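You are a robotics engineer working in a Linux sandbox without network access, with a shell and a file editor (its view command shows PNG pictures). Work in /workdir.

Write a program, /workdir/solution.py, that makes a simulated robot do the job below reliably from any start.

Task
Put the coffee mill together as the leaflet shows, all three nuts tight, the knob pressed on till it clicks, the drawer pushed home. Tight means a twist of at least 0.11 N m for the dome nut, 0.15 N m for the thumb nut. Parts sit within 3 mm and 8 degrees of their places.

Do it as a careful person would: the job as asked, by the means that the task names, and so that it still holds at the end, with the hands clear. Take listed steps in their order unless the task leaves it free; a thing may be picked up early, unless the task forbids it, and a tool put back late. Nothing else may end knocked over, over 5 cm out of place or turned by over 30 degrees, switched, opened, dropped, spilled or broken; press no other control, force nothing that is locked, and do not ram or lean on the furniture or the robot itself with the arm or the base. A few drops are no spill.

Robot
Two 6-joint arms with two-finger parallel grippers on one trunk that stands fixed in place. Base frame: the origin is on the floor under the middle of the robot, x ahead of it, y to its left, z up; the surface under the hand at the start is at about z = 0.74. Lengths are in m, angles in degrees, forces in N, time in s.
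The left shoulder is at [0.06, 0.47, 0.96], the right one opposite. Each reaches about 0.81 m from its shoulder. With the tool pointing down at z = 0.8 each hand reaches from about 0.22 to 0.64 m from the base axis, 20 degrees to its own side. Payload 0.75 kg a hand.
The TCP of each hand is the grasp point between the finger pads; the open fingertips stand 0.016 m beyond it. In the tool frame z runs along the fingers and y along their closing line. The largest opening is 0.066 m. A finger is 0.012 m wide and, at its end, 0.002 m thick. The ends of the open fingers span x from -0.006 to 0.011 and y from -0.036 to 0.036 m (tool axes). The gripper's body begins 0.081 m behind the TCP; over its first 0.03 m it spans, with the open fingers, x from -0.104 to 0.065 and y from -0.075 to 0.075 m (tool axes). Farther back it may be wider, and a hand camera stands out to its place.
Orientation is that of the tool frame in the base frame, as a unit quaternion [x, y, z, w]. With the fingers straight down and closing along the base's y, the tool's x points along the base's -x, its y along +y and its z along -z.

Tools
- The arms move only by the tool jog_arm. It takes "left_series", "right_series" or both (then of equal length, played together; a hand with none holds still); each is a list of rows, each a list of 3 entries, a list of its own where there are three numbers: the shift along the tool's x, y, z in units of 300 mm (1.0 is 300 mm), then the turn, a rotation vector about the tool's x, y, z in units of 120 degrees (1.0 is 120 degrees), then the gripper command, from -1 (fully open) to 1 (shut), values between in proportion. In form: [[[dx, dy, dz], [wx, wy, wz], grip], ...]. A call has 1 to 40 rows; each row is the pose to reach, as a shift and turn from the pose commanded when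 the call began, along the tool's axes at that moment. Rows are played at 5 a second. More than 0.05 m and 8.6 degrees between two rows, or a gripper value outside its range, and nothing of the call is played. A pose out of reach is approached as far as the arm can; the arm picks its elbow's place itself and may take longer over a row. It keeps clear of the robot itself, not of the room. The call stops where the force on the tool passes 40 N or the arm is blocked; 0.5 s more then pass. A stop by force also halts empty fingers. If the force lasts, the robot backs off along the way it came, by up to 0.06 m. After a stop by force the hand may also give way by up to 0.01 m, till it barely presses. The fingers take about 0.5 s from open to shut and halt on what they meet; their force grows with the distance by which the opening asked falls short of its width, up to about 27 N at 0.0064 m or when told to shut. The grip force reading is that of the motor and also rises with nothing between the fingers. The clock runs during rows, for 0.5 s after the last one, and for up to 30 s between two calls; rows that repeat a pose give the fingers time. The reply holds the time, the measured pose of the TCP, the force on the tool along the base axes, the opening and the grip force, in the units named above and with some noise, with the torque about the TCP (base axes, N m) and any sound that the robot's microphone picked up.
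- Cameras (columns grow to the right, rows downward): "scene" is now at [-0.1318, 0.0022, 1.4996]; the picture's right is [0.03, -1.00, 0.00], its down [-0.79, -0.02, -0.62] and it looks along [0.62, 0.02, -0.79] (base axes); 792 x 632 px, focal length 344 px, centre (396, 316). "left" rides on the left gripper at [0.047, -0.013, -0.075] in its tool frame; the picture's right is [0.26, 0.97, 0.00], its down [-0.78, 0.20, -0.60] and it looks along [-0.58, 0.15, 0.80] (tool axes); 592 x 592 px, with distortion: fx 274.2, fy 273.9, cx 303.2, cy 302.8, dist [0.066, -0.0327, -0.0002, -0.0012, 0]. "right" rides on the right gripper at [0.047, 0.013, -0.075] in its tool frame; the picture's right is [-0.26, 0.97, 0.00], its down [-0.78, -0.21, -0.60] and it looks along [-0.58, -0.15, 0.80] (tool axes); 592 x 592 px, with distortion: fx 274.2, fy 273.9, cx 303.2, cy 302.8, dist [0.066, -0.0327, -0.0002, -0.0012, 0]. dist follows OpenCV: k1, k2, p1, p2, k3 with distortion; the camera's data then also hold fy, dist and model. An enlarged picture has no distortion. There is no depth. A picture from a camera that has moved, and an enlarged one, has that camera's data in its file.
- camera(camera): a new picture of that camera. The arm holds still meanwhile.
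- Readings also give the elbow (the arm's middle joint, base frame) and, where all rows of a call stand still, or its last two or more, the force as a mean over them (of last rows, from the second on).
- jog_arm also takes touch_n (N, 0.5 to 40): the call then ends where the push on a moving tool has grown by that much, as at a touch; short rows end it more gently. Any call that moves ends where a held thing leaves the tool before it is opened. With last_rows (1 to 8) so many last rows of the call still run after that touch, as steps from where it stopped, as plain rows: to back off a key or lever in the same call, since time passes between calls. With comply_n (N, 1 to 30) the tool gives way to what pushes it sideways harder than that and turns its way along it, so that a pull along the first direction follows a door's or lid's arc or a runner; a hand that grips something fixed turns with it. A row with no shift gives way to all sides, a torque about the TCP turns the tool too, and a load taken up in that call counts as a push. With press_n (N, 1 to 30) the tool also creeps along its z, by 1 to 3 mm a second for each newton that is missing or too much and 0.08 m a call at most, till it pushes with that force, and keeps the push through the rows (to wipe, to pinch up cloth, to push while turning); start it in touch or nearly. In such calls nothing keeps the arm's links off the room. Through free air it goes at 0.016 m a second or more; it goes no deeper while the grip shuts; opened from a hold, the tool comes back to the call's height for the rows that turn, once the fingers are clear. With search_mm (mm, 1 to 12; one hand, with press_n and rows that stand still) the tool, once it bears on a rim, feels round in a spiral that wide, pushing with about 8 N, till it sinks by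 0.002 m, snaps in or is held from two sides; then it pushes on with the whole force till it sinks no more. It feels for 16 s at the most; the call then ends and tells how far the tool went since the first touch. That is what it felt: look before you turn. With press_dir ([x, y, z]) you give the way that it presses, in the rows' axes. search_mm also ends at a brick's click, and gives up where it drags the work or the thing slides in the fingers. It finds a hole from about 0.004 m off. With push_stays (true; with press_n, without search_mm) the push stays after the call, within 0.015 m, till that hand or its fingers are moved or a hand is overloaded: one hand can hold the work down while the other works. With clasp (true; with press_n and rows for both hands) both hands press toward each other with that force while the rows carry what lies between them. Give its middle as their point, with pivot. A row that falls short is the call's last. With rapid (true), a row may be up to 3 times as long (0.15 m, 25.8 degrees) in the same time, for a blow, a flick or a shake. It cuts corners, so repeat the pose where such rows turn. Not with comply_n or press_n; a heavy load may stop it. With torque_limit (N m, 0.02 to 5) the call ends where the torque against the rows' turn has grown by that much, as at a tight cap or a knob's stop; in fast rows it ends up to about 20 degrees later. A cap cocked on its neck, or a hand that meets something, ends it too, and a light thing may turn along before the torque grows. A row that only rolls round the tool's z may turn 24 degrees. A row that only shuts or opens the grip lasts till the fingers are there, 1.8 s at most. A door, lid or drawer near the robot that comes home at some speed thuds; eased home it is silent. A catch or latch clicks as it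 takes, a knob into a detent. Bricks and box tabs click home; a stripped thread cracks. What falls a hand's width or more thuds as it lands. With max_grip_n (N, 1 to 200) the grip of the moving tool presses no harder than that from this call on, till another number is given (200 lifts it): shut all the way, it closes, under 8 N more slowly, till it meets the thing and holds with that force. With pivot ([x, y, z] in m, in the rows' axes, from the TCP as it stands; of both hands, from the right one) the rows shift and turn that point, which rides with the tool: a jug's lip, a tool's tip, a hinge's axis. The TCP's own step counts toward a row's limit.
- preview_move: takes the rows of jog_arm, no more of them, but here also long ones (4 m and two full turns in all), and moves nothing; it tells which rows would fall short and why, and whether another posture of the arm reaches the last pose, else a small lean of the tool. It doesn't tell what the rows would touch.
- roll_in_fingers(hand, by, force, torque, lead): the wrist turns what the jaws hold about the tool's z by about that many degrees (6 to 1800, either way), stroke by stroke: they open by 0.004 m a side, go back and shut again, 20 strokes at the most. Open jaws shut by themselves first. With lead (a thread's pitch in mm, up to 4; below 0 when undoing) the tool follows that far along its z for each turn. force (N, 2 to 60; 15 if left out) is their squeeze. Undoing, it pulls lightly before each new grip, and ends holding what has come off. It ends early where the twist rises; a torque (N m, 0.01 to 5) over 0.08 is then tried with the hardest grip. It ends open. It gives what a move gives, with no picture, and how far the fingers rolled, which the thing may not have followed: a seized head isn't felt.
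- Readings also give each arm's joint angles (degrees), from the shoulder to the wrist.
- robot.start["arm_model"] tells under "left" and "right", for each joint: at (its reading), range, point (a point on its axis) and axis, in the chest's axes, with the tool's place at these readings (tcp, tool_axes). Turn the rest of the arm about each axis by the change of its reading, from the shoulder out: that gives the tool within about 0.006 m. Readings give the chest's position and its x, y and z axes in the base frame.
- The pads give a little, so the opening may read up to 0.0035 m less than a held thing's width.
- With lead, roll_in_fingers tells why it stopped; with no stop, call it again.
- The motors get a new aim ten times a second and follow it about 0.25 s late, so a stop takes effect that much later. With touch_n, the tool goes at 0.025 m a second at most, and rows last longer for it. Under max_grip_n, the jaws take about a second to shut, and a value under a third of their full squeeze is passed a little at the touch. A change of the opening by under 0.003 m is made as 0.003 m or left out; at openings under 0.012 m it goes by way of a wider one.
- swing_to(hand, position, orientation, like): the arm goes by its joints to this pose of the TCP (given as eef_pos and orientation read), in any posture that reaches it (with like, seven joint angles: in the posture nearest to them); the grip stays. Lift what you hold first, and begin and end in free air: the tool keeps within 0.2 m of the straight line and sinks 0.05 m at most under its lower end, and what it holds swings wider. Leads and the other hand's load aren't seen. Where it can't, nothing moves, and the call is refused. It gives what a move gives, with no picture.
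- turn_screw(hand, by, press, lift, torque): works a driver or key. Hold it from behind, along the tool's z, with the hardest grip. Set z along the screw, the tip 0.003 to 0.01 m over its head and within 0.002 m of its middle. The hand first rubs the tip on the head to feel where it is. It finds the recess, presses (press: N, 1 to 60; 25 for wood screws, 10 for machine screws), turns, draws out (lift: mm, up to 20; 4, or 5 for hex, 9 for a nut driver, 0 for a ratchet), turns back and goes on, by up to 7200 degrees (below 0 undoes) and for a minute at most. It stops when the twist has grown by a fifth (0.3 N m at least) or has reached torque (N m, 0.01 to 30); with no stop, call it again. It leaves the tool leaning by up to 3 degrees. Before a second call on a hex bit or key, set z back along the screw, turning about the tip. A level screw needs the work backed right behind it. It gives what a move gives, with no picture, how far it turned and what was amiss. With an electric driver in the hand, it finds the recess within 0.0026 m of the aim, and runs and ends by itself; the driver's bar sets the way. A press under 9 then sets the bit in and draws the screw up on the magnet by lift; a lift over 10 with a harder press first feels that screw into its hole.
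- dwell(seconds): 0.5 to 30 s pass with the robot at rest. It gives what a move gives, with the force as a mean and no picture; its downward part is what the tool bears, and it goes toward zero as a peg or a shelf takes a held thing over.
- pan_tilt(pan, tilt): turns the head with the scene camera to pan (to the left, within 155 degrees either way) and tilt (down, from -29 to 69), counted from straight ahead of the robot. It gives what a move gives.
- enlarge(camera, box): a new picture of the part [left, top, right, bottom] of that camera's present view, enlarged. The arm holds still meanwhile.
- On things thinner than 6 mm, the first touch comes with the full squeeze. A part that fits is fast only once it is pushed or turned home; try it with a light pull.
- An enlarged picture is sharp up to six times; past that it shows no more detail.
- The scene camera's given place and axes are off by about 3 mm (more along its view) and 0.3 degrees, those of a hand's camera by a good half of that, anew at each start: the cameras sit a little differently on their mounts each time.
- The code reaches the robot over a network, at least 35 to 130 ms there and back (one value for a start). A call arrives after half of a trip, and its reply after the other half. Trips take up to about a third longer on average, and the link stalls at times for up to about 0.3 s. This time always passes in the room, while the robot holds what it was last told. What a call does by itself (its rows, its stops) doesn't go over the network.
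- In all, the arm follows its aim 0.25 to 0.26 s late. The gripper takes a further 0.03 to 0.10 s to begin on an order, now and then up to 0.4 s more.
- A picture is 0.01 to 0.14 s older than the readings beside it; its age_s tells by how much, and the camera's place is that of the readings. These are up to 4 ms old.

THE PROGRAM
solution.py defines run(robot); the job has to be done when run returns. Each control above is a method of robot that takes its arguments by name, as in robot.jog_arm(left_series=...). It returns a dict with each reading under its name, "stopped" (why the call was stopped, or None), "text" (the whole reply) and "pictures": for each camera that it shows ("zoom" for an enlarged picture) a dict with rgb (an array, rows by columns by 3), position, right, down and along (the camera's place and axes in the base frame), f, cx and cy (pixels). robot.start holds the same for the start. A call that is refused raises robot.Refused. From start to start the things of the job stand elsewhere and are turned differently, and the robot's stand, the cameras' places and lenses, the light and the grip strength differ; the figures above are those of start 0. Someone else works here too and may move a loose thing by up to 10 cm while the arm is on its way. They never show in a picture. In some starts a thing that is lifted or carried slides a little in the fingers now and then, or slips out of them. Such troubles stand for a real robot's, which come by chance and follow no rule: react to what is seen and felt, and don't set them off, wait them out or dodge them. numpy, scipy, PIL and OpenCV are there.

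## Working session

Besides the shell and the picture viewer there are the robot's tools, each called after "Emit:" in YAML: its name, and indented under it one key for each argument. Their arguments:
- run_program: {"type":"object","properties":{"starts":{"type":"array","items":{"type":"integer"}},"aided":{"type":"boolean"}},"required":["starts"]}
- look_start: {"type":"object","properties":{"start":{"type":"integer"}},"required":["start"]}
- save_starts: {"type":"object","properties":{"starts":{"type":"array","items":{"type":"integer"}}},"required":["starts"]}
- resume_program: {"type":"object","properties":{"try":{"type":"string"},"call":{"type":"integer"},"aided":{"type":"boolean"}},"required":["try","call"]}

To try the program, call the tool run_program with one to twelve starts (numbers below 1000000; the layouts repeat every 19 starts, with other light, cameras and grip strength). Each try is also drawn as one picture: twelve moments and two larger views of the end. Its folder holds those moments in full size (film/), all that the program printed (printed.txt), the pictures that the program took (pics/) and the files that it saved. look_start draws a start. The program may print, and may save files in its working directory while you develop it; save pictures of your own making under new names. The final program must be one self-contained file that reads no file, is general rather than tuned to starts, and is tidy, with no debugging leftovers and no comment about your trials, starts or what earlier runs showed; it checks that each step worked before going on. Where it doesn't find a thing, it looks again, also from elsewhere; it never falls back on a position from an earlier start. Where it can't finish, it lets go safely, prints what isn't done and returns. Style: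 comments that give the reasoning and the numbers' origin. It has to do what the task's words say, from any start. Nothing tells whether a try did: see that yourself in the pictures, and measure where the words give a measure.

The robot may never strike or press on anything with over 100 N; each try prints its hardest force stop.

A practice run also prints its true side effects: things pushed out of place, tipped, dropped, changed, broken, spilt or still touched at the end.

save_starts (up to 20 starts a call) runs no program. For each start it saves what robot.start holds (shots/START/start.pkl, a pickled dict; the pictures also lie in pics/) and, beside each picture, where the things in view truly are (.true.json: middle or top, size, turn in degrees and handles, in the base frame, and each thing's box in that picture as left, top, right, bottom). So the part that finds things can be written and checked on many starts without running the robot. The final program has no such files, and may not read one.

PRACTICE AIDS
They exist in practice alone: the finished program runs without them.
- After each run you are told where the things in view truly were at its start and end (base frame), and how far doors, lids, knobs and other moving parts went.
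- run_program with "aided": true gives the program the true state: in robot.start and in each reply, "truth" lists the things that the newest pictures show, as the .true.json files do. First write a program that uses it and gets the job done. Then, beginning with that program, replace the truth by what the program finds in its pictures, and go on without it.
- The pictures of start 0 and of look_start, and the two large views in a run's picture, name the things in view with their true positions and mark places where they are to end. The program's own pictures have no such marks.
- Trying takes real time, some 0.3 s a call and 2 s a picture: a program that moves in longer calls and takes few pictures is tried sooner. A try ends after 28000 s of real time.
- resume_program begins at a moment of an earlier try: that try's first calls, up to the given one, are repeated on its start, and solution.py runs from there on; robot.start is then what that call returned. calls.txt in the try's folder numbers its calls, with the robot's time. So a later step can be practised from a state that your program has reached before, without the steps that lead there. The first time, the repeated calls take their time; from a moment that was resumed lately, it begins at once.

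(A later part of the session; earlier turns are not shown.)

```bash
cd /workdir; ls; ls src dev; wc -l src/*.py dev/*.py
```

```text
__pycache__
dev
pics
runs
shots
solution.py
src
start0
dev:
base.py
blob.py
build.sh
caseP.pkl
d1.py
d2.py
e1.py
e2.py
e3.py
e4.py
e5.pkl
e5.py
e6.py
e7.py
e8.py
e9.py
f1.pkl
f1.py
f2.py
f3.py
f4.pkl
f4.py
f5.py
f6.py
f7.py
f8.py
f9.py
g1.py
g2.py
h1.py
h2.py
hooks.py
i1.py
m0.png
m1.png
mont.py
old
p1.py
resume.py
rf.py
t.py
viz.py
x1.py
x2.py
x3.py
x4.py
x5.py
x6.py
z0.pkl

src:
a_geom.py
b_shape.py
c_vision.py
d_parts.py
e_arm.py
f_bench.py
h_hands.py
i_job.py
   106 src/a_geom.py
   119 src/b_shape.py
   168 src/c_vision.py
   132 src/d_parts.py
   257 src/e_arm.py
   223 src/f_bench.py
   112 src/h_hands.py
   348 src/i_job.py
    85 dev/base.py
     2 dev/blob.py
     9 dev/d1.py
    16 dev/d2.py
    30 dev/e1.py
    38 dev/e2.py
    39 dev/e3.py
    40 dev/e4.py
    44 dev/e5.py
    13 dev/e6.py
    16 dev/e7.py
    16 dev/e8.py
    16 dev/e9.py
    46 dev/f1.py
    13 dev/f2.py
    23 dev/f3.py
    12 dev/f4.py
    36 dev/f5.py
    27 dev/f6.py
    26 dev/f7.py
    37 dev/f8.py
    15 dev/f9.py
    21 dev/g1.py
    30 dev/g2.py
    18 dev/h1.py
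    68 dev/h2.py
   110 dev/hooks.py
    13 dev/i1.py
    14 dev/mont.py
    25 dev/p1.py
     4 dev/resume.py
    86 dev/rf.py
     9 dev/t.py
    40 dev/viz.py
    25 dev/x1.py
    17 dev/x2.py
    48 dev/x3.py
    27 dev/x4.py
    35 dev/x5.py
     8 dev/x6.py
  2662 total
```

```bash
cd /workdir; cat src/a_geom.py src/b_shape.py src/c_vision.py
```

```text
from collections import namedtuple
from itertools import combinations, product

import cv2
import numpy as np
from scipy.optimize import least_squares
from scipy.spatial import ConvexHull, KDTree
from scipy.spatial.transform import Rotation

MM = 0.001
DEG = np.pi / 180
UP = np.array([0.0, 0.0, 1.0])
TABLE = 0.74  # the height of the work surface, as the task gives it


class Trouble(Exception):
    """A step went wrong in a way that another look and another try may mend."""


# ---------------------------------------------------------------- geometry

def rot(vector):
    """Rotation matrix of a rotation vector."""
    return cv2.Rodrigues(np.asarray(vector, float))[0]


def rotvec(matrix):
    return Rotation.from_matrix(matrix[:3, :3]).as_rotvec()


def about(axis, angles):
    """Rotation matrices about the axis with that number, for any array of angles."""
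    i, j = (axis + 1) % 3, (axis + 2) % 3
    out = np.zeros(np.shape(angles) + (3, 3))
    out[..., axis, axis] = 1
    out[..., i, i] = out[..., j, j] = np.cos(angles)
    out[..., j, i] = np.sin(angles)
    out[..., i, j] = -out[..., j, i]
    return out


def pose(rotation=None, position=(0, 0, 0)):
    out = np.eye(4)
    if rotation is not None:
        out[:3, :3] = rotation[:3, :3]
    out[:3, 3] = position
    return out


def shift(x=0.0, y=0.0, z=0.0):
    return pose(None, (x, y, z))


def spin(x=0.0, y=0.0, z=0.0):
    return pose(rot((x, y, z)))


def standing(x, y, z, yaw=0.0):
    return pose(rot((0, 0, yaw)), (x, y, z))


def inv(p):
    return pose(p[:3, :3].T, -p[:3, :3].T @ p[:3, 3])


def carry(p, points):
    return np.asarray(points) @ p[:3, :3].T + p[:3, 3]


def nudged(p, six, pivot=None):
    """The pose shifted, and turned about the pivot or its own origin, along the outer axes."""
    turn = rot(six[3:6])
    pivot = p[:3, 3] if pivot is None else pivot
    return pose(turn @ p[:3, :3], turn @ (p[:3, 3] - pivot) + pivot + six[:3])


def offset(a, b):
    """The six numbers that nudge pose a into pose b."""
    return np.r_[b[:3, 3] - a[:3, 3], rotvec(b[:3, :3] @ a[:3, :3].T)]


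def between(a, b, count):
    """Evenly spaced poses after a, up to b."""
    step = offset(a, b) / count
    return [nudged(a, step * (k + 1)) for k in range(count)]


def norm(v):
    return float(np.linalg.norm(v))


def unit(v):
    return np.asarray(v, float) / max(norm(v), 1e-12)


def wrap(angle, period=2 * np.pi):
    return (angle + period / 2) % period - period / 2


def yaw_of(p):
    return float(np.arctan2(p[1, 0] - p[0, 1], p[0, 0] + p[1, 1]))


def lean_of(p):
    """Angle between a pose's z axis and the outer one."""
    return np.arccos(np.clip(p[..., 2, 2], -1, 1))


# ---------------------------------------------------------------- shapes

class Shape:
    """Model of a thing: the edges that a camera sees, and convex solids that tell what it hides
    and what it would bump into. The builders take millimetres; everything is kept in metres."""

    def __init__(self, step=0.5):
        self.step = step
        self.points, self.tangents = np.zeros((0, 3)), np.zeros((0, 3))
        self.frusta, self.solids = [], []
        self.corners, self.skin = np.zeros((0, 3)), np.zeros((0, 3))

    def _add(self, points, tangents):
        self.points = np.vstack([self.points, points * MM])
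        self.tangents = np.vstack([self.tangents, tangents])
        return self

    def line(self, a, b):
        a, b = np.array(a, float), np.array(b, float)
        n = max(2, int(norm(b - a) / self.step))
        t = (np.arange(n)[:, None] + 0.5) / n
        return self._add(a + t * (b - a), np.tile(unit(b - a), (n, 1)))

    def loop(self, *corners):
        for a, b in zip(corners, corners[1:] + corners[:1]):
            self.line(a, b)
        return self

    def rectangle(self, x0, x1, y0, y1, z):
        return self.loop((x0, y0, z), (x1, y0, z), (x1, y1, z), (x0, y1, z))

    def circle(self, radius, z, at=(0, 0)):
        a = np.linspace(0, 2 * np.pi, max(16, int(2 * np.pi * radius / self.step)), endpoint=False)
        ring = np.c_[at[0] + radius * np.cos(a), at[1] + radius * np.sin(a), np.full_like(a, z)]
        return self._add(ring, np.c_[-np.sin(a), np.cos(a), 0 * a])

    def solid(self, corners):
        corners = np.array(corners, float) * MM
        hull = ConvexHull(corners)
        self.solids.append(np.unique(hull.equations.round(6), axis=0))
        self.corners = np.vstack([self.corners, corners])
        self.low, self.high = self.corners.min(0), self.corners.max(0)
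        self.middle = (self.low + self.high) / 2
        self.radius = np.linalg.norm(self.corners - self.middle, axis=1).max()
        # Points 6 mm apart on all edges are dense enough not to miss the 8 mm shaft.
        edges = {pair for face in hull.simplices for pair in combinations(sorted(face), 2)}
        skin = np.vstack([self.skin, *(np.linspace(corners[a], corners[b], int(norm(corners[a] - corners[b]) / 0.006) + 2)
                                       for a, b in edges)])
        self.skin = skin[np.unique((skin / 0.003).round(), axis=0, return_index=True)[1]]
        return self

    def block(self, x0, x1, y0, y1, z0, z1):
        return self.solid(list(product((x0, x1), (y0, y1), (z0, z1))))

    def box(self, x0, x1, y0, y1, z0, z1):
        self.rectangle(x0, x1, y0, y1, z0).rectangle(x0, x1, y0, y1, z1)
        for x, y in product((x0, x1), (y0, y1)):
            self.line((x, y, z0), (x, y, z1))
        return self.block(x0, x1, y0, y1, z0, z1)

    def drum(self, r0, z0, r1, z1, at=(0, 0), rims=(True, True), wall=None):
        """A cylinder or a cut cone about a line along z; hollow if it has a wall."""
        for radius, z, drawn in ((r0, z0, rims[0]), (r1, z1, rims[1])):
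            if drawn:
                self.circle(radius, z, at)
        self.frusta.append(np.array([r0, z0, r1, z1, *at]) * MM)
        angles = np.linspace(0, 2 * np.pi, 17)
        for sector in zip(angles, angles[1:]) if wall else [angles[1:]]:
            self.solid([(at[0] + (r - inset) * np.cos(a), at[1] + (r - inset) * np.sin(a), z)
                        for r, z in ((r0, z0), (r1, z1)) for a in sector for inset in {0, wall or 0}])
        return self

    def outline(self, eye):
        """Points and tangents of the edges, with the flanks of round parts as seen from eye."""
        points, tangents = [self.points], [self.tangents]
        for r0, z0, r1, z1, x, y in self.frusta:
            dx, dy = eye[0] - x, eye[1] - y
            cosine = (r0 + (r1 - r0) * (eye[2] - z0) / (z1 - z0)) / max(np.hypot(dx, dy), 1e-9)
            if abs(cosine) < 1:
                n = max(2, int((z1 - z0) / (self.step * MM)))
                t = (np.arange(n)[:, None] + 0.5) / n
                for a in np.arctan2(dy, dx) + np.array([-1, 1]) * np.arccos(cosine):
                    low = np.array([x + r0 * np.cos(a), y + r0 * np.sin(a), z0])
                    high = np.array([x + r1 * np.cos(a), y + r1 * np.sin(a), z1])
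                    points.append(low + t * (high - low))
                    tangents.append(np.tile(unit(high - low), (n, 1)))
        return np.vstack(points), np.vstack(tangents)

    def hides(self, eye, points, margin=-0.15 * MM):
        """Which points lie behind one of the solids, grown by margin, as seen from eye."""
        rays = points - eye
        nearest = np.clip(rays @ (self.middle - eye) / (rays ** 2).sum(1), 0, 1)[:, None] * rays + eye
        unsure = np.flatnonzero(np.linalg.norm(nearest - self.middle, axis=1) < self.radius + abs(margin))
        hidden = np.zeros(len(points), bool)
        for planes in self.solids if len(unsure) else []:
            rate = rays[unsure] @ planes[:, :3].T
            t = (margin - planes[:, :3] @ eye - planes[:, 3]) / np.where(np.abs(rate) < 1e-12, 1e-12, rate)
            enter, leave = np.where(rate < 0, t, 0).max(1), np.where(rate > -1e-12, t, 1).min(1)
            hidden[unsure] |= enter < np.minimum(leave, 1)
        return hidden

    def distance(self, points, enough):
        """How far the nearest of the points is from the solids, up to enough; below 0 inside."""
        points = points[((points > self.low - max(enough, 0)) & (points < self.high + max(enough, 0))).all(1)]
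        if not len(points):
            return enough
        return min(enough, *((points @ planes[:, :3].T + planes[:, 3]).max(1).min() for planes in self.solids))


def gap_between(pieces, others, enough):
    """The least distance between two lists of (shape, pose), up to enough."""
    least = enough
    for (a, at), (b, bt) in product(pieces, others):
        if norm(carry(at, a.middle) - carry(bt, b.middle)) < a.radius + b.radius + least:
            least = b.distance(carry(inv(bt) @ at, a.skin), least)
            least = a.distance(carry(inv(at) @ bt, b.skin), least)
    return least


# ---------------------------------------------------------------- pictures

class Picture:
    """A picture without distortion. given is the camera's pose as told, pose as it is believed to be."""

    def __init__(self, data):
        self.rgb = np.ascontiguousarray(data["rgb"])
        self.f, self.centre = data["f"], np.array([data["cx"], data["cy"]], float)
        if data.get("dist") is not None:
            lens = np.array([[self.f, 0, self.centre[0]], [0, data["fy"], self.centre[1]], [0, 0, 1]])
            ideal = np.array([[self.f, 0, self.centre[0]], [0, self.f, self.centre[1]], [0, 0, 1]])
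            self.rgb = cv2.undistort(self.rgb, lens, np.array(data["dist"]), None, ideal)
        # The given centre counts from the picture's corner, array indices from the first pixel's middle.
        self.centre = self.centre - 0.5
        axes = np.array([data["right"], data["down"], data["along"]]).T
        self.pose = self.given = pose(Rotation.from_matrix(axes).as_matrix(), data["position"])
        self.size = np.array(self.rgb.shape[1::-1])
        self.fingers, self._slopes, self._maps = [], None, None

    def pixels(self, points):
        """Pixels of points that are given in the camera's frame."""
        return self.f * points[..., :2] / np.maximum(points[..., 2:], 1e-3) + self.centre

    def rays(self, pixels):
        flat = (np.asarray(pixels, float) - self.centre) / self.f
        return np.concatenate([flat, np.ones_like(flat[..., :1])], -1)

    def slopes(self):
        """Colour gradients along x and y, in units of the picture's grain."""
        if self._slopes is None:
            # A logarithm makes an edge in the shade count like one in the light.
            smooth = np.log(cv2.GaussianBlur(self.rgb.astype(np.float32), (0, 0), 1.0) + 25)
            grey = smooth.mean(2, keepdims=True)
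            smooth = grey + 1.5 * (smooth - grey)
            gx, gy = cv2.Scharr(smooth, -1, 1, 0) / 32, cv2.Scharr(smooth, -1, 0, 1) / 32
            grain = max(np.median(np.sqrt((gx ** 2 + gy ** 2).sum(2))), 0.004)
            self._slopes = gx / grain, gy / grain
        return self._slopes

    def edge_maps(self, blur):
        """For eight directions, how surely an edge with that normal runs near each pixel."""
        if self._maps is None:
            gx, gy = self.slopes()
            across = [np.sqrt(((gx * np.cos(a) + gy * np.sin(a)) ** 2).sum(2))
                      for a in np.arange(8, dtype=np.float32) * np.pi / 8]
            net = [np.maximum(across[k] - 1.2 * across[(k + 4) % 8] - 0.7, 0) for k in range(8)]
            self._maps = {0: np.array([n / (n + 3) for n in net], np.float32)}
        if blur not in self._maps:
            disc = cv2.getStructuringElement(cv2.MORPH_ELLIPSE, (2 * (blur // 2) + 1,) * 2)
            self._maps[blur] = np.array([cv2.GaussianBlur(cv2.dilate(m, disc), (0, 0), blur / 2)
                                         for m in self._maps[0]])
        return self._maps[blur]

    def profiles(self, pixels, normals, reach):
        """Edge strength along each normal, in half pixels from -reach to reach."""
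        along = np.arange(-reach, reach + 0.25, 0.5)
        tangents = normals[:, ::-1] * [-1, 1]
        total = 0
        for side in (-2, 0, 2):
            at = (pixels + side * tangents)[:, None] + along[None, :, None] * normals[:, None]
            at = at.astype(np.float32)
            gx, gy = (cv2.remap(g, at[..., 0], at[..., 1], cv2.INTER_LINEAR) for g in self.slopes())
            total = total + gx * normals[:, None, :1] + gy * normals[:, None, 1:]
        return along, np.sqrt((total ** 2).sum(2)) / 3


# ---------------------------------------------------------------- fitting

class Sight:
    """One shape in one picture. place(x) gives the shape's pose in the camera's frame for the
    unknowns x; screens lists (shape, place, margin) of the things that may hide it."""

    def __init__(self, picture, shape, place, screens=(), solid=True):
        self.picture, self.shape, self.place = picture, shape, place
        self.screens = [(shape, place, -0.15 * MM)] * solid + list(screens)
        self.support = 0.0

    def sample(self, x, most=400):
        """Choose the edge points that are in view for the unknowns x."""
        here = self.place(x)
        points, tangents = self.shape.outline(inv(here)[:3, 3])
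        seen = carry(here, points)
        pixels = self.picture.pixels(seen)
        keep = (seen[:, 2] > 0.02) & (pixels > 4).all(1) & (pixels < self.picture.size - 5).all(1)
        for shape, place, margin in self.screens:
            back = inv(place(x))
            keep[keep] = ~shape.hides(back[:3, 3], carry(back, seen[keep]), margin)
        index = np.flatnonzero(keep)
        # Points closer than 3 px tell the same thing twice.
        length = np.linalg.norm(self.picture.pixels(carry(here, points[index] + tangents[index] * MM))
                                - pixels[index], axis=1) * self.shape.step
        spacing = max(3.0, length.sum() / most)
        count = np.floor(np.cumsum(np.minimum(length / spacing, 1)) + 1e-6)
        index = index[np.diff(count, prepend=0) > 0]
        self.index = index
        self.points, self.tangents = points[index], tangents[index]

    def linearise(self, x, steps):
        """Pixels, normals, and the pixels' change for each of the steps of the unknowns."""
        here = self.place(x)
        pixels = self.picture.pixels(carry(here, self.points))
        along = self.picture.pixels(carry(here, self.points + self.tangents * 1e-4)) - pixels
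        normals = along[:, ::-1] * [1, -1] / (np.linalg.norm(along, axis=1, keepdims=True) + 1e-12)
        rates = [self.picture.pixels(carry(self.place(x + 0.01 * step), self.points)) - pixels
                 for step in steps]
        return pixels, normals, np.stack(rates, -1) * 100


def search(sights, x, steps, tries=3000):
    """Coarse fit: draw guesses some steps around x, keep those whose edges meet the picture's, draw closer."""
    rng = np.random.default_rng(0)
    parts = []
    for sight in sights:
        sight.sample(x, 150)
        if len(sight.points):
            pixels, normals, rates = sight.linearise(x, steps)
            bins = np.round(np.arctan2(normals[:, 1], normals[:, 0]) / (np.pi / 8)).astype(int) % 8
            parts.append((sight.picture, pixels, bins, rates.astype(np.float32)))
    if not parts:
        return x
    moment = sum(np.einsum("nik,nil->kl", r, r) for *_, r in parts) / sum(len(r) for *_, r in parts)
    guesses = rng.normal(size=(tries, len(steps))) * 1.2
    first = np.sqrt(np.trace(moment)) / 5
    for blur in [b for b in (16, 8, 4) if b <= 1.5 * first] + [2, 2, 0]:
        score = -0.004 * (guesses ** 2).sum(1)
        for picture, pixels, bins, rates in parts:
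            at = np.rint(pixels + np.einsum("nik,gk->gni", rates, guesses.astype(np.float32))).astype(int)
            at = np.clip(at, 0, picture.size - 1)
            score += picture.edge_maps(blur)[bins, at[..., 1], at[..., 0]].sum(1) / sum(len(p[1]) for p in parts)
        best = guesses[np.argsort(-score)[:tries // 30]]
        # New guesses move the edges by about half the blur, and far more in ways that hardly move them.
        scatter = np.linalg.inv(moment * len(steps) / max(blur * 0.7, 1.2) ** 2 + np.eye(len(steps)) * 4)
        guesses = np.repeat(best, 30, 0)
        guesses[np.arange(len(guesses)) % 30 > 0] += rng.multivariate_normal(
            np.zeros(len(steps)), scatter, len(best) * 29, method="cholesky")
    return x + best[0] @ steps


def refine(sights, x, spread, reaches=(5, 4, 3, 2, 2, 1.5)):
    """Fine fit: pull each edge point to the likeliest edge on its normal, by robust least squares.
    Returns the unknowns and their covariance, and leaves in each sight the share of its
    points that found an edge."""
    for reach in reaches:
        matrix, vector = np.eye(len(x)), -x / spread
        for sight in sights:
            sight.sample(x)
            sight.support = 0.0
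            if len(sight.points) < 4:
                continue
            pixels, normals, rates = sight.linearise(x, np.diag(spread))
            along, strength = sight.picture.profiles(pixels, normals, 2 * reach)
            left, middle, right = strength[:, :-2], strength[:, 1:-1], strength[:, 2:]
            merit = np.where((middle >= left) & (middle > right), np.maximum(middle - 1.2, 0), 0)
            merit = merit / (merit + 3) * np.exp(-0.5 * (along[1:-1] / reach) ** 2)
            pick = (np.arange(len(merit)), merit.argmax(1))
            bend = np.minimum(left[pick] - 2 * middle[pick] + right[pick], -1e-6)
            error = along[1:-1][pick[1]] + np.clip(0.25 * (left[pick] - right[pick]) / bend, -0.3, 0.3)
            weight = merit[pick] / (1 + (2 * error / reach) ** 2)
            sight.support = float(np.mean((merit[pick] > 0.15) & (np.abs(error) < 2)))
            sight.found = pixels + error[:, None] * normals, weight
            # Neighbours err alike, so a point counts as a measure good to only about 3 px.
            rows = np.einsum("ni,nik->nk", normals, rates) / 3
            matrix += rows.T @ (rows * weight[:, None])
            vector += rows.T @ (weight * error / 3)
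        x = x + np.linalg.solve(matrix, vector) * spread
    return x, np.linalg.inv(matrix) * np.outer(spread, spread)
```

```bash
cd /workdir; cat src/d_parts.py
```

```text
# ---------------------------------------------------------------- the parts and the hand
# All sizes were measured by fitting these models to close pictures. Each part's origin is the
# middle of its underside as it sits in the mill.

def case_shape():
    """x runs along the studs; the drawer's opening faces -y."""
    s = Shape(1.5).rectangle(-86, 86, -66, 66, 80).rectangle(-86, 86, -66, 66, 72.5)
    s.rectangle(-23.6, 23.6, -23.6, 23.6, 80).rectangle(-16, 16, -16, 16, 72).circle(10.3, 72.3)
    s.rectangle(-87.6, 87.6, -67.4, 67.4, 6.5).block(-87.6, 87.6, -67.4, 67.4, 0, 6.5)
    s.loop((-29, -62, 8), (-29, -62, 45), (29, -62, 45), (29, -62, 8)).block(-82, 82, -62, 62, 6.5, 72)
    for side in (-1, 1):
        s.block(23.6 * side, 86 * side, -66, 66, 72.5, 80).block(-25, 25, 23.6 * side, 66 * side, 72.5, 80)
        s.drum(3, 80, 3, 92, (70 * side, 0), (True, False)).circle(2.1, 93, (70 * side, 0))
        s.line((82 * side, -62, 8), (82 * side, -62, 72)).line((82 * side, 62, 8), (82 * side, 62, 72))
    return s


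def cone_shape():
    s = Shape(0.7).drum(4, 0, 4, 12, rims=(True, False)).drum(13.9, 14.8, 6.85, 32.2).drum(3.95, 32.2, 3.95, 92.6)
    for a, b in product((-1, 1), repeat=2):
        s.line((2.8 * a, 0, 103), (2.8 * a, 2.4 * b, 103)).line((0, 2.8 * a, 103), (2.4 * b, 2.8 * a, 103))
        s.line((2.65 * a, 2.65 * b, 93.5), (2.65 * a, 2.65 * b, 102))
    return s.block(-2.7, 2.7, -2.7, 2.7, 92.6, 102.7).drum(2.5, 103, 2.5, 111, rims=(False, False)).circle(1.6, 112)


def hopper_shape():
    """x runs along the ears, y along the bridge that carries the middle ring."""
    s = Shape(1.0).drum(25, 0, 25, 14, rims=(True, False)).drum(25, 14, 41, 38, rims=(False, True), wall=3.5)
    s.circle(37.5, 38).drum(11, 29, 11, 38, rims=(False, True)).circle(7.7, 38)
    for a, b in product((-1, 1), repeat=2):
        s.line((3.2 * a, 11 * b, 38), (3.2 * a, 36 * b, 38))
        s.line((24 * a, 10.5 * b, 3), (81 * a, 10.5 * b, 3)).line((24 * a, 10.5 * b, 0), (81 * a, 10.5 * b, 0))
        s.line((81 * a, 0, 3), (81 * a, 10.5 * b, 3))
    s.circle(4, 3, (70, 0)).circle(4, 3, (-70, 0))
    return s.block(-81, 81, -10.5, 10.5, 0, 3).block(-3.2, 3.2, -36, 36, 33, 38)


def crank_shape():
    """x runs from the hub to the pin."""
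    s = Shape(0.7).box(-8.8, 8.8, -8.8, 8.8, 0, 10).rectangle(-3.5, 3.5, -3.5, 3.5, 10)
    s.box(8.8, 65, -5.3, 5.3, 0, 8).drum(8.7, 0, 8.7, 10, (72, 0))
    return s.drum(3.3, 10, 3.3, 23.5, (72, 0), (True, False)).circle(2.4, 25, (72, 0))


def drawer_shape():
    """The origin is under the back of the front panel; the box runs along +y."""
    s = Shape(1.0).box(-28.3, 28.3, 0, 86.5, 0, 33).rectangle(-24.3, 24.3, 0, 82.5, 33)
    return s.box(-33, 33, -7.4, 0, 0, 40).block(-7, 7, -25, -7.4, 13, 27)


def knob_shape():
    s = Shape().drum(11, 0, 11, 14.4).drum(11, 14.4, 13.5, 18.8, rims=(False, True))
    return s.drum(13.5, 18.8, 14, 29, rims=(False, True)).drum(14, 29, 9, 34, rims=(False, True))


def finger_shape():
    """The finger on the tool's +y side, with y counted from its pad."""
    s = Shape(1.0).line((7.3, 0, 15.6), (-0.9, -0.1, 15.3)).line((-0.9, -0.1, 15.3), (-24.8, 6.5, -50.5))
    s.line((8.2, 3.2, 15.5), (16.4, 19.7, -24))
    s.solid([*product((-6, 11), (0, 3), (16,)), *product((-16, 17), (1, 20), (-24,)),
             *product((-27, 25), (6, 27), (-58,))])
    return s.block(-27, 25, 2, 30, -81, -58)


FINGER = finger_shape()
# The gripper's body as the task gives it, the hand camera before it and the wrist behind it.
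HAND = Shape().block(-104, 65, -75, 75, -111, -81).block(32, 66, -28, 28, -81, -61).block(-104, 50, -50, 50, -230, -111)
FOREARM = Shape().block(-35, 35, -35, 35, -30, 310)  # from the elbow along z
PAD = np.array([2, 0, 11]) * MM  # the middle of the fingers' last centimetre

ALL_ROUND = range(0, 360, 15)
TILTS = (-30, -15, 0, 10, 20, 30, 40, 48)  # beyond 48 degrees the gripper's body meets the table
STEEP_TILTS = range(-90, 91, 10)
Grip = namedtuple("Grip", "tool width cost")


def grips(site, width, turns=ALL_ROUND, tilts=TILTS, cost=0.0, pad=PAD):
    """Tool poses in a part's frame that put the pads on both sides of site (mm). The closing line is
    level: along y, turned about z. The fingers point down, tilted about that line. With the usual
    tilts the site is raised, so that the fingertips stay as high as they are when upright."""
    found = []
    for turn, tilt in product(turns, tilts):
        tool = spin(z=turn * DEG) @ spin(y=np.pi - tilt * DEG) @ shift(*-pad)
        dip = -carry(tool, FINGER.corners)[:, 2].min() - 5 * MM if tilts is TILTS else 0
        found.append(Grip(shift(*np.array(site) * MM + dip * UP) @ tool, width * MM, cost))
    return found


class Kind:
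    """period is the turn about z after which the part is the same again, 0 if it is round."""

    def __init__(self, name, shape, period=0, holds=()):
        self.name, self.shape, self.period, self.grips = name, shape, period * DEG, holds
        self.tools = np.array([grip.tool for grip in holds])

    def twins(self, p):
        """The poses that come to the same thing."""
        return [p @ spin(z=a) for a in np.arange(0, 2 * np.pi - 1e-6, self.period or 15 * DEG)]

    def nearest(self, goal, p):
        """The twin of goal that is least turned from p."""
        yaw = yaw_of(inv(goal) @ p)
        return goal @ spin(z=yaw - wrap(yaw, self.period) if self.period else yaw)


# The case is held between the wall of its recess and the long edge of its top.
CASE = Kind("case", case_shape(), 360,
            [grip for y in (-44.8, 44.8) for grip in grips((0, y, 79), 42.4, (0, 180))])
CONE = Kind("cone burr", cone_shape(), 90,
            grips((0, 0, 50), 7.9, tilts=STEEP_TILTS))
RING = Kind("ring burr", Shape(0.7).box(-23, 23, -23, 23, 0, 8).drum(20, 8, 20, 22).circle(16.4, 22), 90,
            grips((0, 0, 16), 40))
HOPPER = Kind("hopper", hopper_shape(), 180, grips((0, 0, 34), 22, (60, 75, 90, 105, 120, 240, 255, 270, 285, 300)))
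# A nut is turned about the tool's z, so it has to be held on that axis.
ON_AXIS = PAD * [0, 1, 1]
THUMB_NUT = Kind("thumb nut", Shape().drum(7.2, 0, 7.2, 8, rims=(True, False)).drum(10.45, 8, 10.45, 22).circle(4.1, 22),
                 holds=grips((0, 0, 16), 20.9, pad=ON_AXIS))
BUSH = Kind("bush", Shape().drum(6.9, 0, 6.9, 9, rims=(True, False)).drum(11, 9, 11, 18).circle(5.05, 18),
            holds=grips((0, 0, 15), 22))
SPRING = Kind("spring", Shape().drum(7.4, 0.8, 7.4, 14.2).circle(4.5, 14.2), holds=grips((0, 0, 9), 14.8))
COLLAR = Kind("collar", Shape().drum(15.7, 0, 15.7, 9).circle(5, 9),
              holds=grips((0, 0, 7), 31.4))
CRANK = Kind("crank", crank_shape(), 360, grips((0, 0, 7), 17.6, (0, 180)))
DOME_NUT = Kind("dome nut", Shape().drum(12, 0, 12, 9.5).drum(12, 9.5, 11, 13, rims=(False, True)).block(-4, 4, -4, 4, 13, 15),
                holds=grips((0, 0, 7.5), 24, pad=ON_AXIS))
KNOB = Kind("knob", knob_shape(), holds=grips((0, 0, 25), 27.8, tilts=STEEP_TILTS))
DRAWER = Kind("drawer", drawer_shape(), 360, grips((0, 24, 25), 56.6, (90, 270)))
# What only stands in the way: the block that the parts came on, with its pegs, and the leaflet.
BLOCK = Kind("parts block", Shape(1.5).box(-70, 70, -24, 24, 0, 14).block(-60, 60, -5, 5, 14, 24), 180)
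LEAFLET = Kind("leaflet", Shape(4).solid([(x, *yz) for x in (-210, 210) for yz in ((-96, 0), (30, 265), (96, 0))]), 360)
```

```bash
cd /workdir; cat src/e_arm.py
```

```text
# ---------------------------------------------------------------- arms

class Linkage:
    """Kinematics of one arm: waist, shoulder, elbow and a ball wrist (roll, pitch, roll)."""

    JOINTS = [0, 1, 3, 4, 5, 6]  # the third of the seven readings is a dummy

    def __init__(self, model, chest):
        at = np.array(model["at"]) * DEG
        points = np.array(model["point"]) + chest
        self.shoulder = points[1]
        self.upper = norm(points[3] - points[1])
        self.fore = norm(points[5] - points[3])
        self.hand = norm(np.array(model["tcp"]) + chest - points[5])
        # The upper arm is cranked forward by this angle.
        self.crank = np.arctan2(norm((points[3] - points[1])[:2]), (points[3] - points[1])[2]) - at[1]
        # The left arm counts its turning joints the other way round.
        way = np.sign(model["axis"][0][2])
        self.signs = np.array([way, 1, 1, way, 1, way])
        self.limits = np.array(model["range"])[self.JOINTS].T * DEG

    def frames(self, q):
        """Poses of the forearm, from the elbow along z, and of the tool."""
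        q = q * self.signs
        waist = rot((0, 0, q[0]))
        elbow = self.shoulder + waist @ rot((0, q[1] + self.crank, 0))[:, 2] * self.upper
        fore = waist @ rot((0, q[1] + q[2], 0))
        tool = fore @ rot((0, 0, q[3])) @ rot((0, q[4], 0)) @ rot((0, 0, q[5]))
        return pose(fore, elbow), pose(tool, elbow + fore[:, 2] * self.fore + tool[:, 2] * self.hand)

    def forward(self, q):
        return self.frames(q)[1]

    def inverse(self, tools):
        """Joint angles for any array of tool poses, elbow up and forearm least rolled; NaN out of reach."""
        x, y, z = np.moveaxis(tools[..., :3, 3] - tools[..., :3, 2] * self.hand - self.shoulder, -1, 0)
        span = np.sqrt(x * x + y * y + z * z)
        span = np.where((span > 0.1) & (span < self.upper + self.fore), span, np.nan)
        lift = np.arccos((self.upper ** 2 + span ** 2 - self.fore ** 2) / (2 * self.upper * span))
        elbow = np.arccos((span ** 2 - self.upper ** 2 - self.fore ** 2) / (2 * self.upper * self.fore)) + self.crank
        waist, shoulder = np.arctan2(y, x), np.arctan2(np.hypot(x, y), z) - lift - self.crank
        rest = about(1, -shoulder - elbow) @ about(2, -waist) @ tools[..., :3, :3]
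        roll = wrap(np.arctan2(rest[..., 1, 2], rest[..., 0, 2]), np.pi)
        rest = about(2, -roll) @ rest
        pitch, turn = np.arctan2(rest[..., 0, 2], rest[..., 2, 2]), np.arctan2(rest[..., 1, 0], rest[..., 1, 1])
        return np.stack([waist, shoulder, elbow, roll, pitch, turn], -1) * self.signs

    def margin(self, q):
        """How far the posture is from the joints' ends, a stretched elbow and a straight wrist. Near a
        straight wrist the robot may choose the posture with the forearm turned over."""
        ends = np.minimum(q - self.limits[0], self.limits[1] - q).min(-1) - 3 * DEG
        return np.min([ends, q[..., 2] - self.crank - 6 * DEG, q[..., 4] - 12 * DEG, 85 * DEG - abs(q[..., 3])], 0)


class Arm:
    """One arm. pose and posture are the true ones, as far as the calibration knows them."""

    ROW_SHIFT, ROW_TURN = 0.045, 8 * DEG  # just under the robot's limits for one row
    OPEN = 0.066
    SHOULDER = np.array([0, -1, 0, 0, 0, 0])  # the change of posture that raises the whole arm
    # How far the command has to lead each joint before it follows, backward and forward
    # (measured by stepping each joint). The shoulder also sags under the arm's weight.
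    STICKING = np.array([[-0.12, -2.0, -0.6, -0.15, -0.3, -0.15], [0.12, -0.35, 0.05, 0.1, 0.1, 0.15]]) * DEG
    FIRM = 8  # N; in a free descent the joints' friction alone reads as 4 to 7 N
    parent = None

    def __init__(self, robot, side):
        start = robot.start
        self.robot, self.side = robot, side
        self.links = Linkage(start["arm_model"][side], np.array(start["chest position"]))
        self.zero = np.zeros(6)  # true joint angles less the read ones
        self.heard = ""  # what the robot has replied lately, sounds included
        self.note(start)
        self.command, self.opening = self.read.copy(), self.OPEN
        self.lens = Picture(start["pictures"][side])
        self.given_mount = inv(self.read) @ self.lens.given
        self.mount = self.fit_mount(self.lens)

    def fit_mount(self, picture):
        """The camera's true place on the hand, from the fingers' edges. It is given about 2 mm off."""
        spread = np.array([2 * MM] * 3 + [0.17 * DEG] * 3)
        sights = [Sight(picture, FINGER, lambda x, at=at: inv(nudged(self.given_mount, x)) @ at, solid=False)
                  for _, at in self.pieces(np.eye(4), self.gap)[:2]]
        return nudged(self.given_mount, refine(sights, search(sights, np.zeros(6), np.diag(spread)), spread)[0])

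    def note(self, reply):
        side = self.side
        self.joints = np.array(reply[side + "_joint angles"])[Linkage.JOINTS] * DEG
        self.gap, self.force = reply[side + "_finger_gap"], np.array(reply[side + "_wrist_force"])
        self.torque = np.array(reply[side + "_torque"])
        self.heard += reply["text"]
        self.settle(pose(Rotation.from_quat(reply[side + "_orientation"]).as_matrix(), reply[side + "_eef_pos"]))

    def settle(self, read):
        self.read = read
        self.pose = self.local = self.corrected(read, self.joints, self.zero)
        # The pose is given more finely than the joint angles.
        exact, rough = self.links.inverse(self.pose), self.joints + self.zero
        self.posture = exact if np.abs(exact - rough).max() < DEG else rough

    def corrected(self, read, joints, zero):
        return self.links.forward(joints + zero) @ inv(self.links.forward(joints)) @ read

    @staticmethod
    def pieces(tool, gap):
        """The fingers and the hand, as (shape, pose)."""
        return [(FINGER, tool @ np.diag([1, side, 1, 1]) @ shift(y=gap / 2)) for side in (1, -1)] + [(HAND, tool)]

    def strain(self, tools):
        """How awkward each tool pose is; infinite out of reach. The arm errs most along the line from
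        its shoulder, the more the farther it is stretched, so the jaws had best close across that line."""
        q = self.links.inverse(tools) - self.zero
        bend = q[..., 2] - self.links.crank
        strain = (np.maximum(50 * DEG - bend, 0) / (25 * DEG)) ** 2 + (q[..., 3] / (50 * DEG)) ** 2 \
            + (np.maximum(35 * DEG - q[..., 4], 0) / (20 * DEG)) ** 2 + (q[..., 5] / (110 * DEG)) ** 2
        return np.where(self.links.margin(q) > 8 * DEG, strain, np.inf)

    def reach(self, tool):
        q = self.links.inverse(tool)
        if not self.links.margin(q - self.zero) > 0:
            raise Trouble(f"the {self.side} hand cannot reach there")
        return q

    # -------- moves

    def jog(self, commands, openings, **options):
        """Play commanded poses, each with its opening of the jaws. Tells whether all were played."""
        moves = [inv(self.command) @ command for command in commands]
        rows = [[(m[:3, 3] / 0.3).round(7).tolist(), (rotvec(m) / (120 * DEG)).round(7).tolist(),
                 float(np.clip(1 - 2 * opening / self.OPEN, -1, 1))] for m, opening in zip(moves, openings)]
        reply = self.robot.jog_arm(**{self.side + "_series": rows}, **options)
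        self.note(reply)
        self.command, self.opening = commands[-1], openings[-1]
        self.twist = -self.torque @ self.pose[:3, 2]
        if reply["stopped"] or "out of reach" in reply["text"]:
            self.hold()
            return False
        return True

    def play(self, commands, **options):
        """The same for any number of poses, with rows added where a step is too long."""
        poses = []
        for goal in commands:
            last = poses[-1] if poses else self.command
            step = offset(last, goal)
            poses += between(last, goal, int(max(norm(step[:3]) / self.ROW_SHIFT, norm(step[3:]) / self.ROW_TURN)) + 1)
        return all(self.jog(poses[first:first + 40], [self.opening] * 40, **options) for first in range(0, len(poses), 40))

    def aim(self, command):
        """A short step to a commanded pose. It scatters by 0.1 mm where a jogged row scatters by 0.4 mm."""
        self.command = command
        try:
            reply = self.robot.swing_to(
                hand=self.side, position=command[:3, 3].tolist(), like=np.insert(self.links.inverse(command) / DEG, 2, 0).tolist(),
                orientation=Rotation.from_matrix(command[:3, :3]).as_quat().tolist())
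        except self.robot.Refused as refusal:
            raise Trouble(f"the {self.side} arm refuses a step ({refusal})") from None
        self.note(reply)
        return not reply["stopped"]

    def at_ease(self, q):
        """The command under which the arm stays in a posture and presses on nothing."""
        return self.links.forward(q - self.zero + self.STICKING.mean(0))

    def hold(self):
        """Rest where the arm is. This also makes the command known again after a stop."""
        self.aim(self.at_ease(self.posture))

    def follow(self, postures, speed=0.2):
        """Pass through the postures, setting off and arriving gently: the soft joints would swing."""
        postures = np.array([self.posture, *postures])
        poses = [self.links.forward(q) for q in postures]
        steps = [offset(a, b) for a, b in zip(poses, poses[1:])]
        # A turn of one radian takes as long as 0.28 m of way.
        length = np.r_[0, np.cumsum([max(norm(s[:3]), 0.28 * norm(s[3:]), 1e-6) for s in steps])]
        rows = int(length[-1] / speed * 5) + 4
        pace = np.minimum(np.minimum(np.arange(rows) + 0.5, rows - np.arange(rows) - 0.5), 3.5)
        marks = np.r_[0, np.cumsum(pace)] / pace.sum() * length[-1]
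        path = np.array([np.interp(marks, length, joint) for joint in postures.T]).T
        change = np.diff(path, axis=0)
        share = np.minimum(np.abs(change) / np.abs(change).max(1, keepdims=True).clip(1e-9) * 5, 1)
        lead = np.where(change > 0, self.STICKING[1], self.STICKING[0]) * share
        if not self.play([self.links.forward(q) for q in path[1:] + lead - self.zero]):
            raise Trouble(f"the {self.side} arm was stopped on its way")

    def line(self, goal, speed=0.1):
        """Go straight to a tool pose, or as far toward it as the arm reaches."""
        postures = self.links.inverse(np.array(between(self.pose, goal, 12)))
        self.follow(postures[np.cumprod(self.links.margin(postures - self.zero) > 0) > 0], speed)

    def rise(self, height):
        self.line(shift(z=height) @ self.pose)

    def set_opening(self, opening):
        self.opening = min(opening, self.OPEN)
        self.play([self.command])

    def push(self, way):
        """How far the command is ahead of the tool along way: friction, and what the tool presses on."""
        return (self.command[:3, 3] - self.read[:3, 3]) @ way

    def miss(self, goal, point):
        """What is missing for a point of the tool to be where it is at the goal."""
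        return carry(goal, point) - carry(self.pose, point)

    def step(self, move, turn, point):
        """A short step of a point of the tool. A joint that turns back first sticks. The shoulder sticks
        for up to 2 degrees, so it waits instead, and the wrist makes up for it by a slight tilt. The waist
        sticks for 0.1 degrees either way, which is added."""
        here, changes = self.links.forward(self.posture), self.posture + 1e-4 * np.eye(6)
        rates = np.array([offset(here @ shift(*point), self.links.forward(q) @ shift(*point)) for q in changes]).T / 1e-4
        # 0.1 mm off the place counts as much as 0.5 degrees of tilt.
        weights = np.repeat([1 / (0.1 * MM), 1 / (0.5 * DEG)], 3)
        rates, wanted = rates * weights[:, None], np.r_[move, turn] * weights
        change = np.linalg.solve(rates, wanted)
        if change[1] < 0 and move[2] < -0.5 * MM:
            change = np.linalg.lstsq(rates * (1 + self.SHOULDER), wanted, rcond=None)[0]
        command, way = self.links.inverse(self.command), np.sign(change[0])
        slack = max(0.08 * DEG - way * (command - self.links.inverse(self.read))[0], 0)
        change[0] += way * slack * min(abs(change[0]) / (0.03 * DEG), 1)
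        return self.aim(self.links.forward(command + change))

    def creep(self, goal, point=PAD, way=-UP, fine=18 * MM, pace=2 * MM, gain=0.5, exact=np.inf):
        """Bring a point of the tool to its place at the goal along way, and tell how far short it stopped.

        The arm is only exact while it keeps going one way in even steps, so the last, fine part of the
        way goes at that pace. Each step mends a share (gain) of the sideways miss. On the last 3 mm the
        steps shorten while that miss is more than exact."""
        lefts, lead = [], self.links.inverse(self.command) - self.links.inverse(self.read)
        if way[2] < -0.5 and lead[1] < -1.1 * DEG:
            # The shoulder would stick till its command has come round.
            self.aim(self.links.forward(self.links.inverse(self.command) + self.SHOULDER * (lead[1] + 0.7 * DEG)))
        for _ in range(80):
            miss = self.miss(goal, point)
            left = miss @ way
            across, turn = miss - left * way, offset(self.pose, goal)[3:]
            print('   creep', (miss / MM).round(1), (offset(self.pose, goal)[3:] / DEG).round(1), 'lead', (self.command[:3, 3] - self.read[:3, 3]) / MM, 'f', self.force)  # dev
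            waiting = left < 3 * MM and norm(across) > exact and left > -MM
            if left < 0.4 * pace and not waiting:
                break
            lefts.append((left, self.push(way)))
            # Something is in the way when the command runs ahead while the tool stands still.
            if self.force @ -way > self.FIRM and any(
                    old - left < 1.2 * MM and lefts[-1][1] - push > 2.5 * MM for old, push in lefts[-5:]):
                break
            if left > fine + 6 * MM:
                move = way * min(left - fine, 18 * MM) + 0.9 * across
                pivot = self.command[:3, 3] + self.pose[:3, :3] @ point
                moved = self.play(between(self.command, nudged(self.command, np.r_[move, 0.8 * turn], pivot), 2))
            else:
                moved = self.step(way * (0.6 * MM if waiting else pace) + gain * across, 0.8 * gain * turn, point)
            if not moved:
                self.hold()
                break
        return self.miss(goal, point) @ way
```

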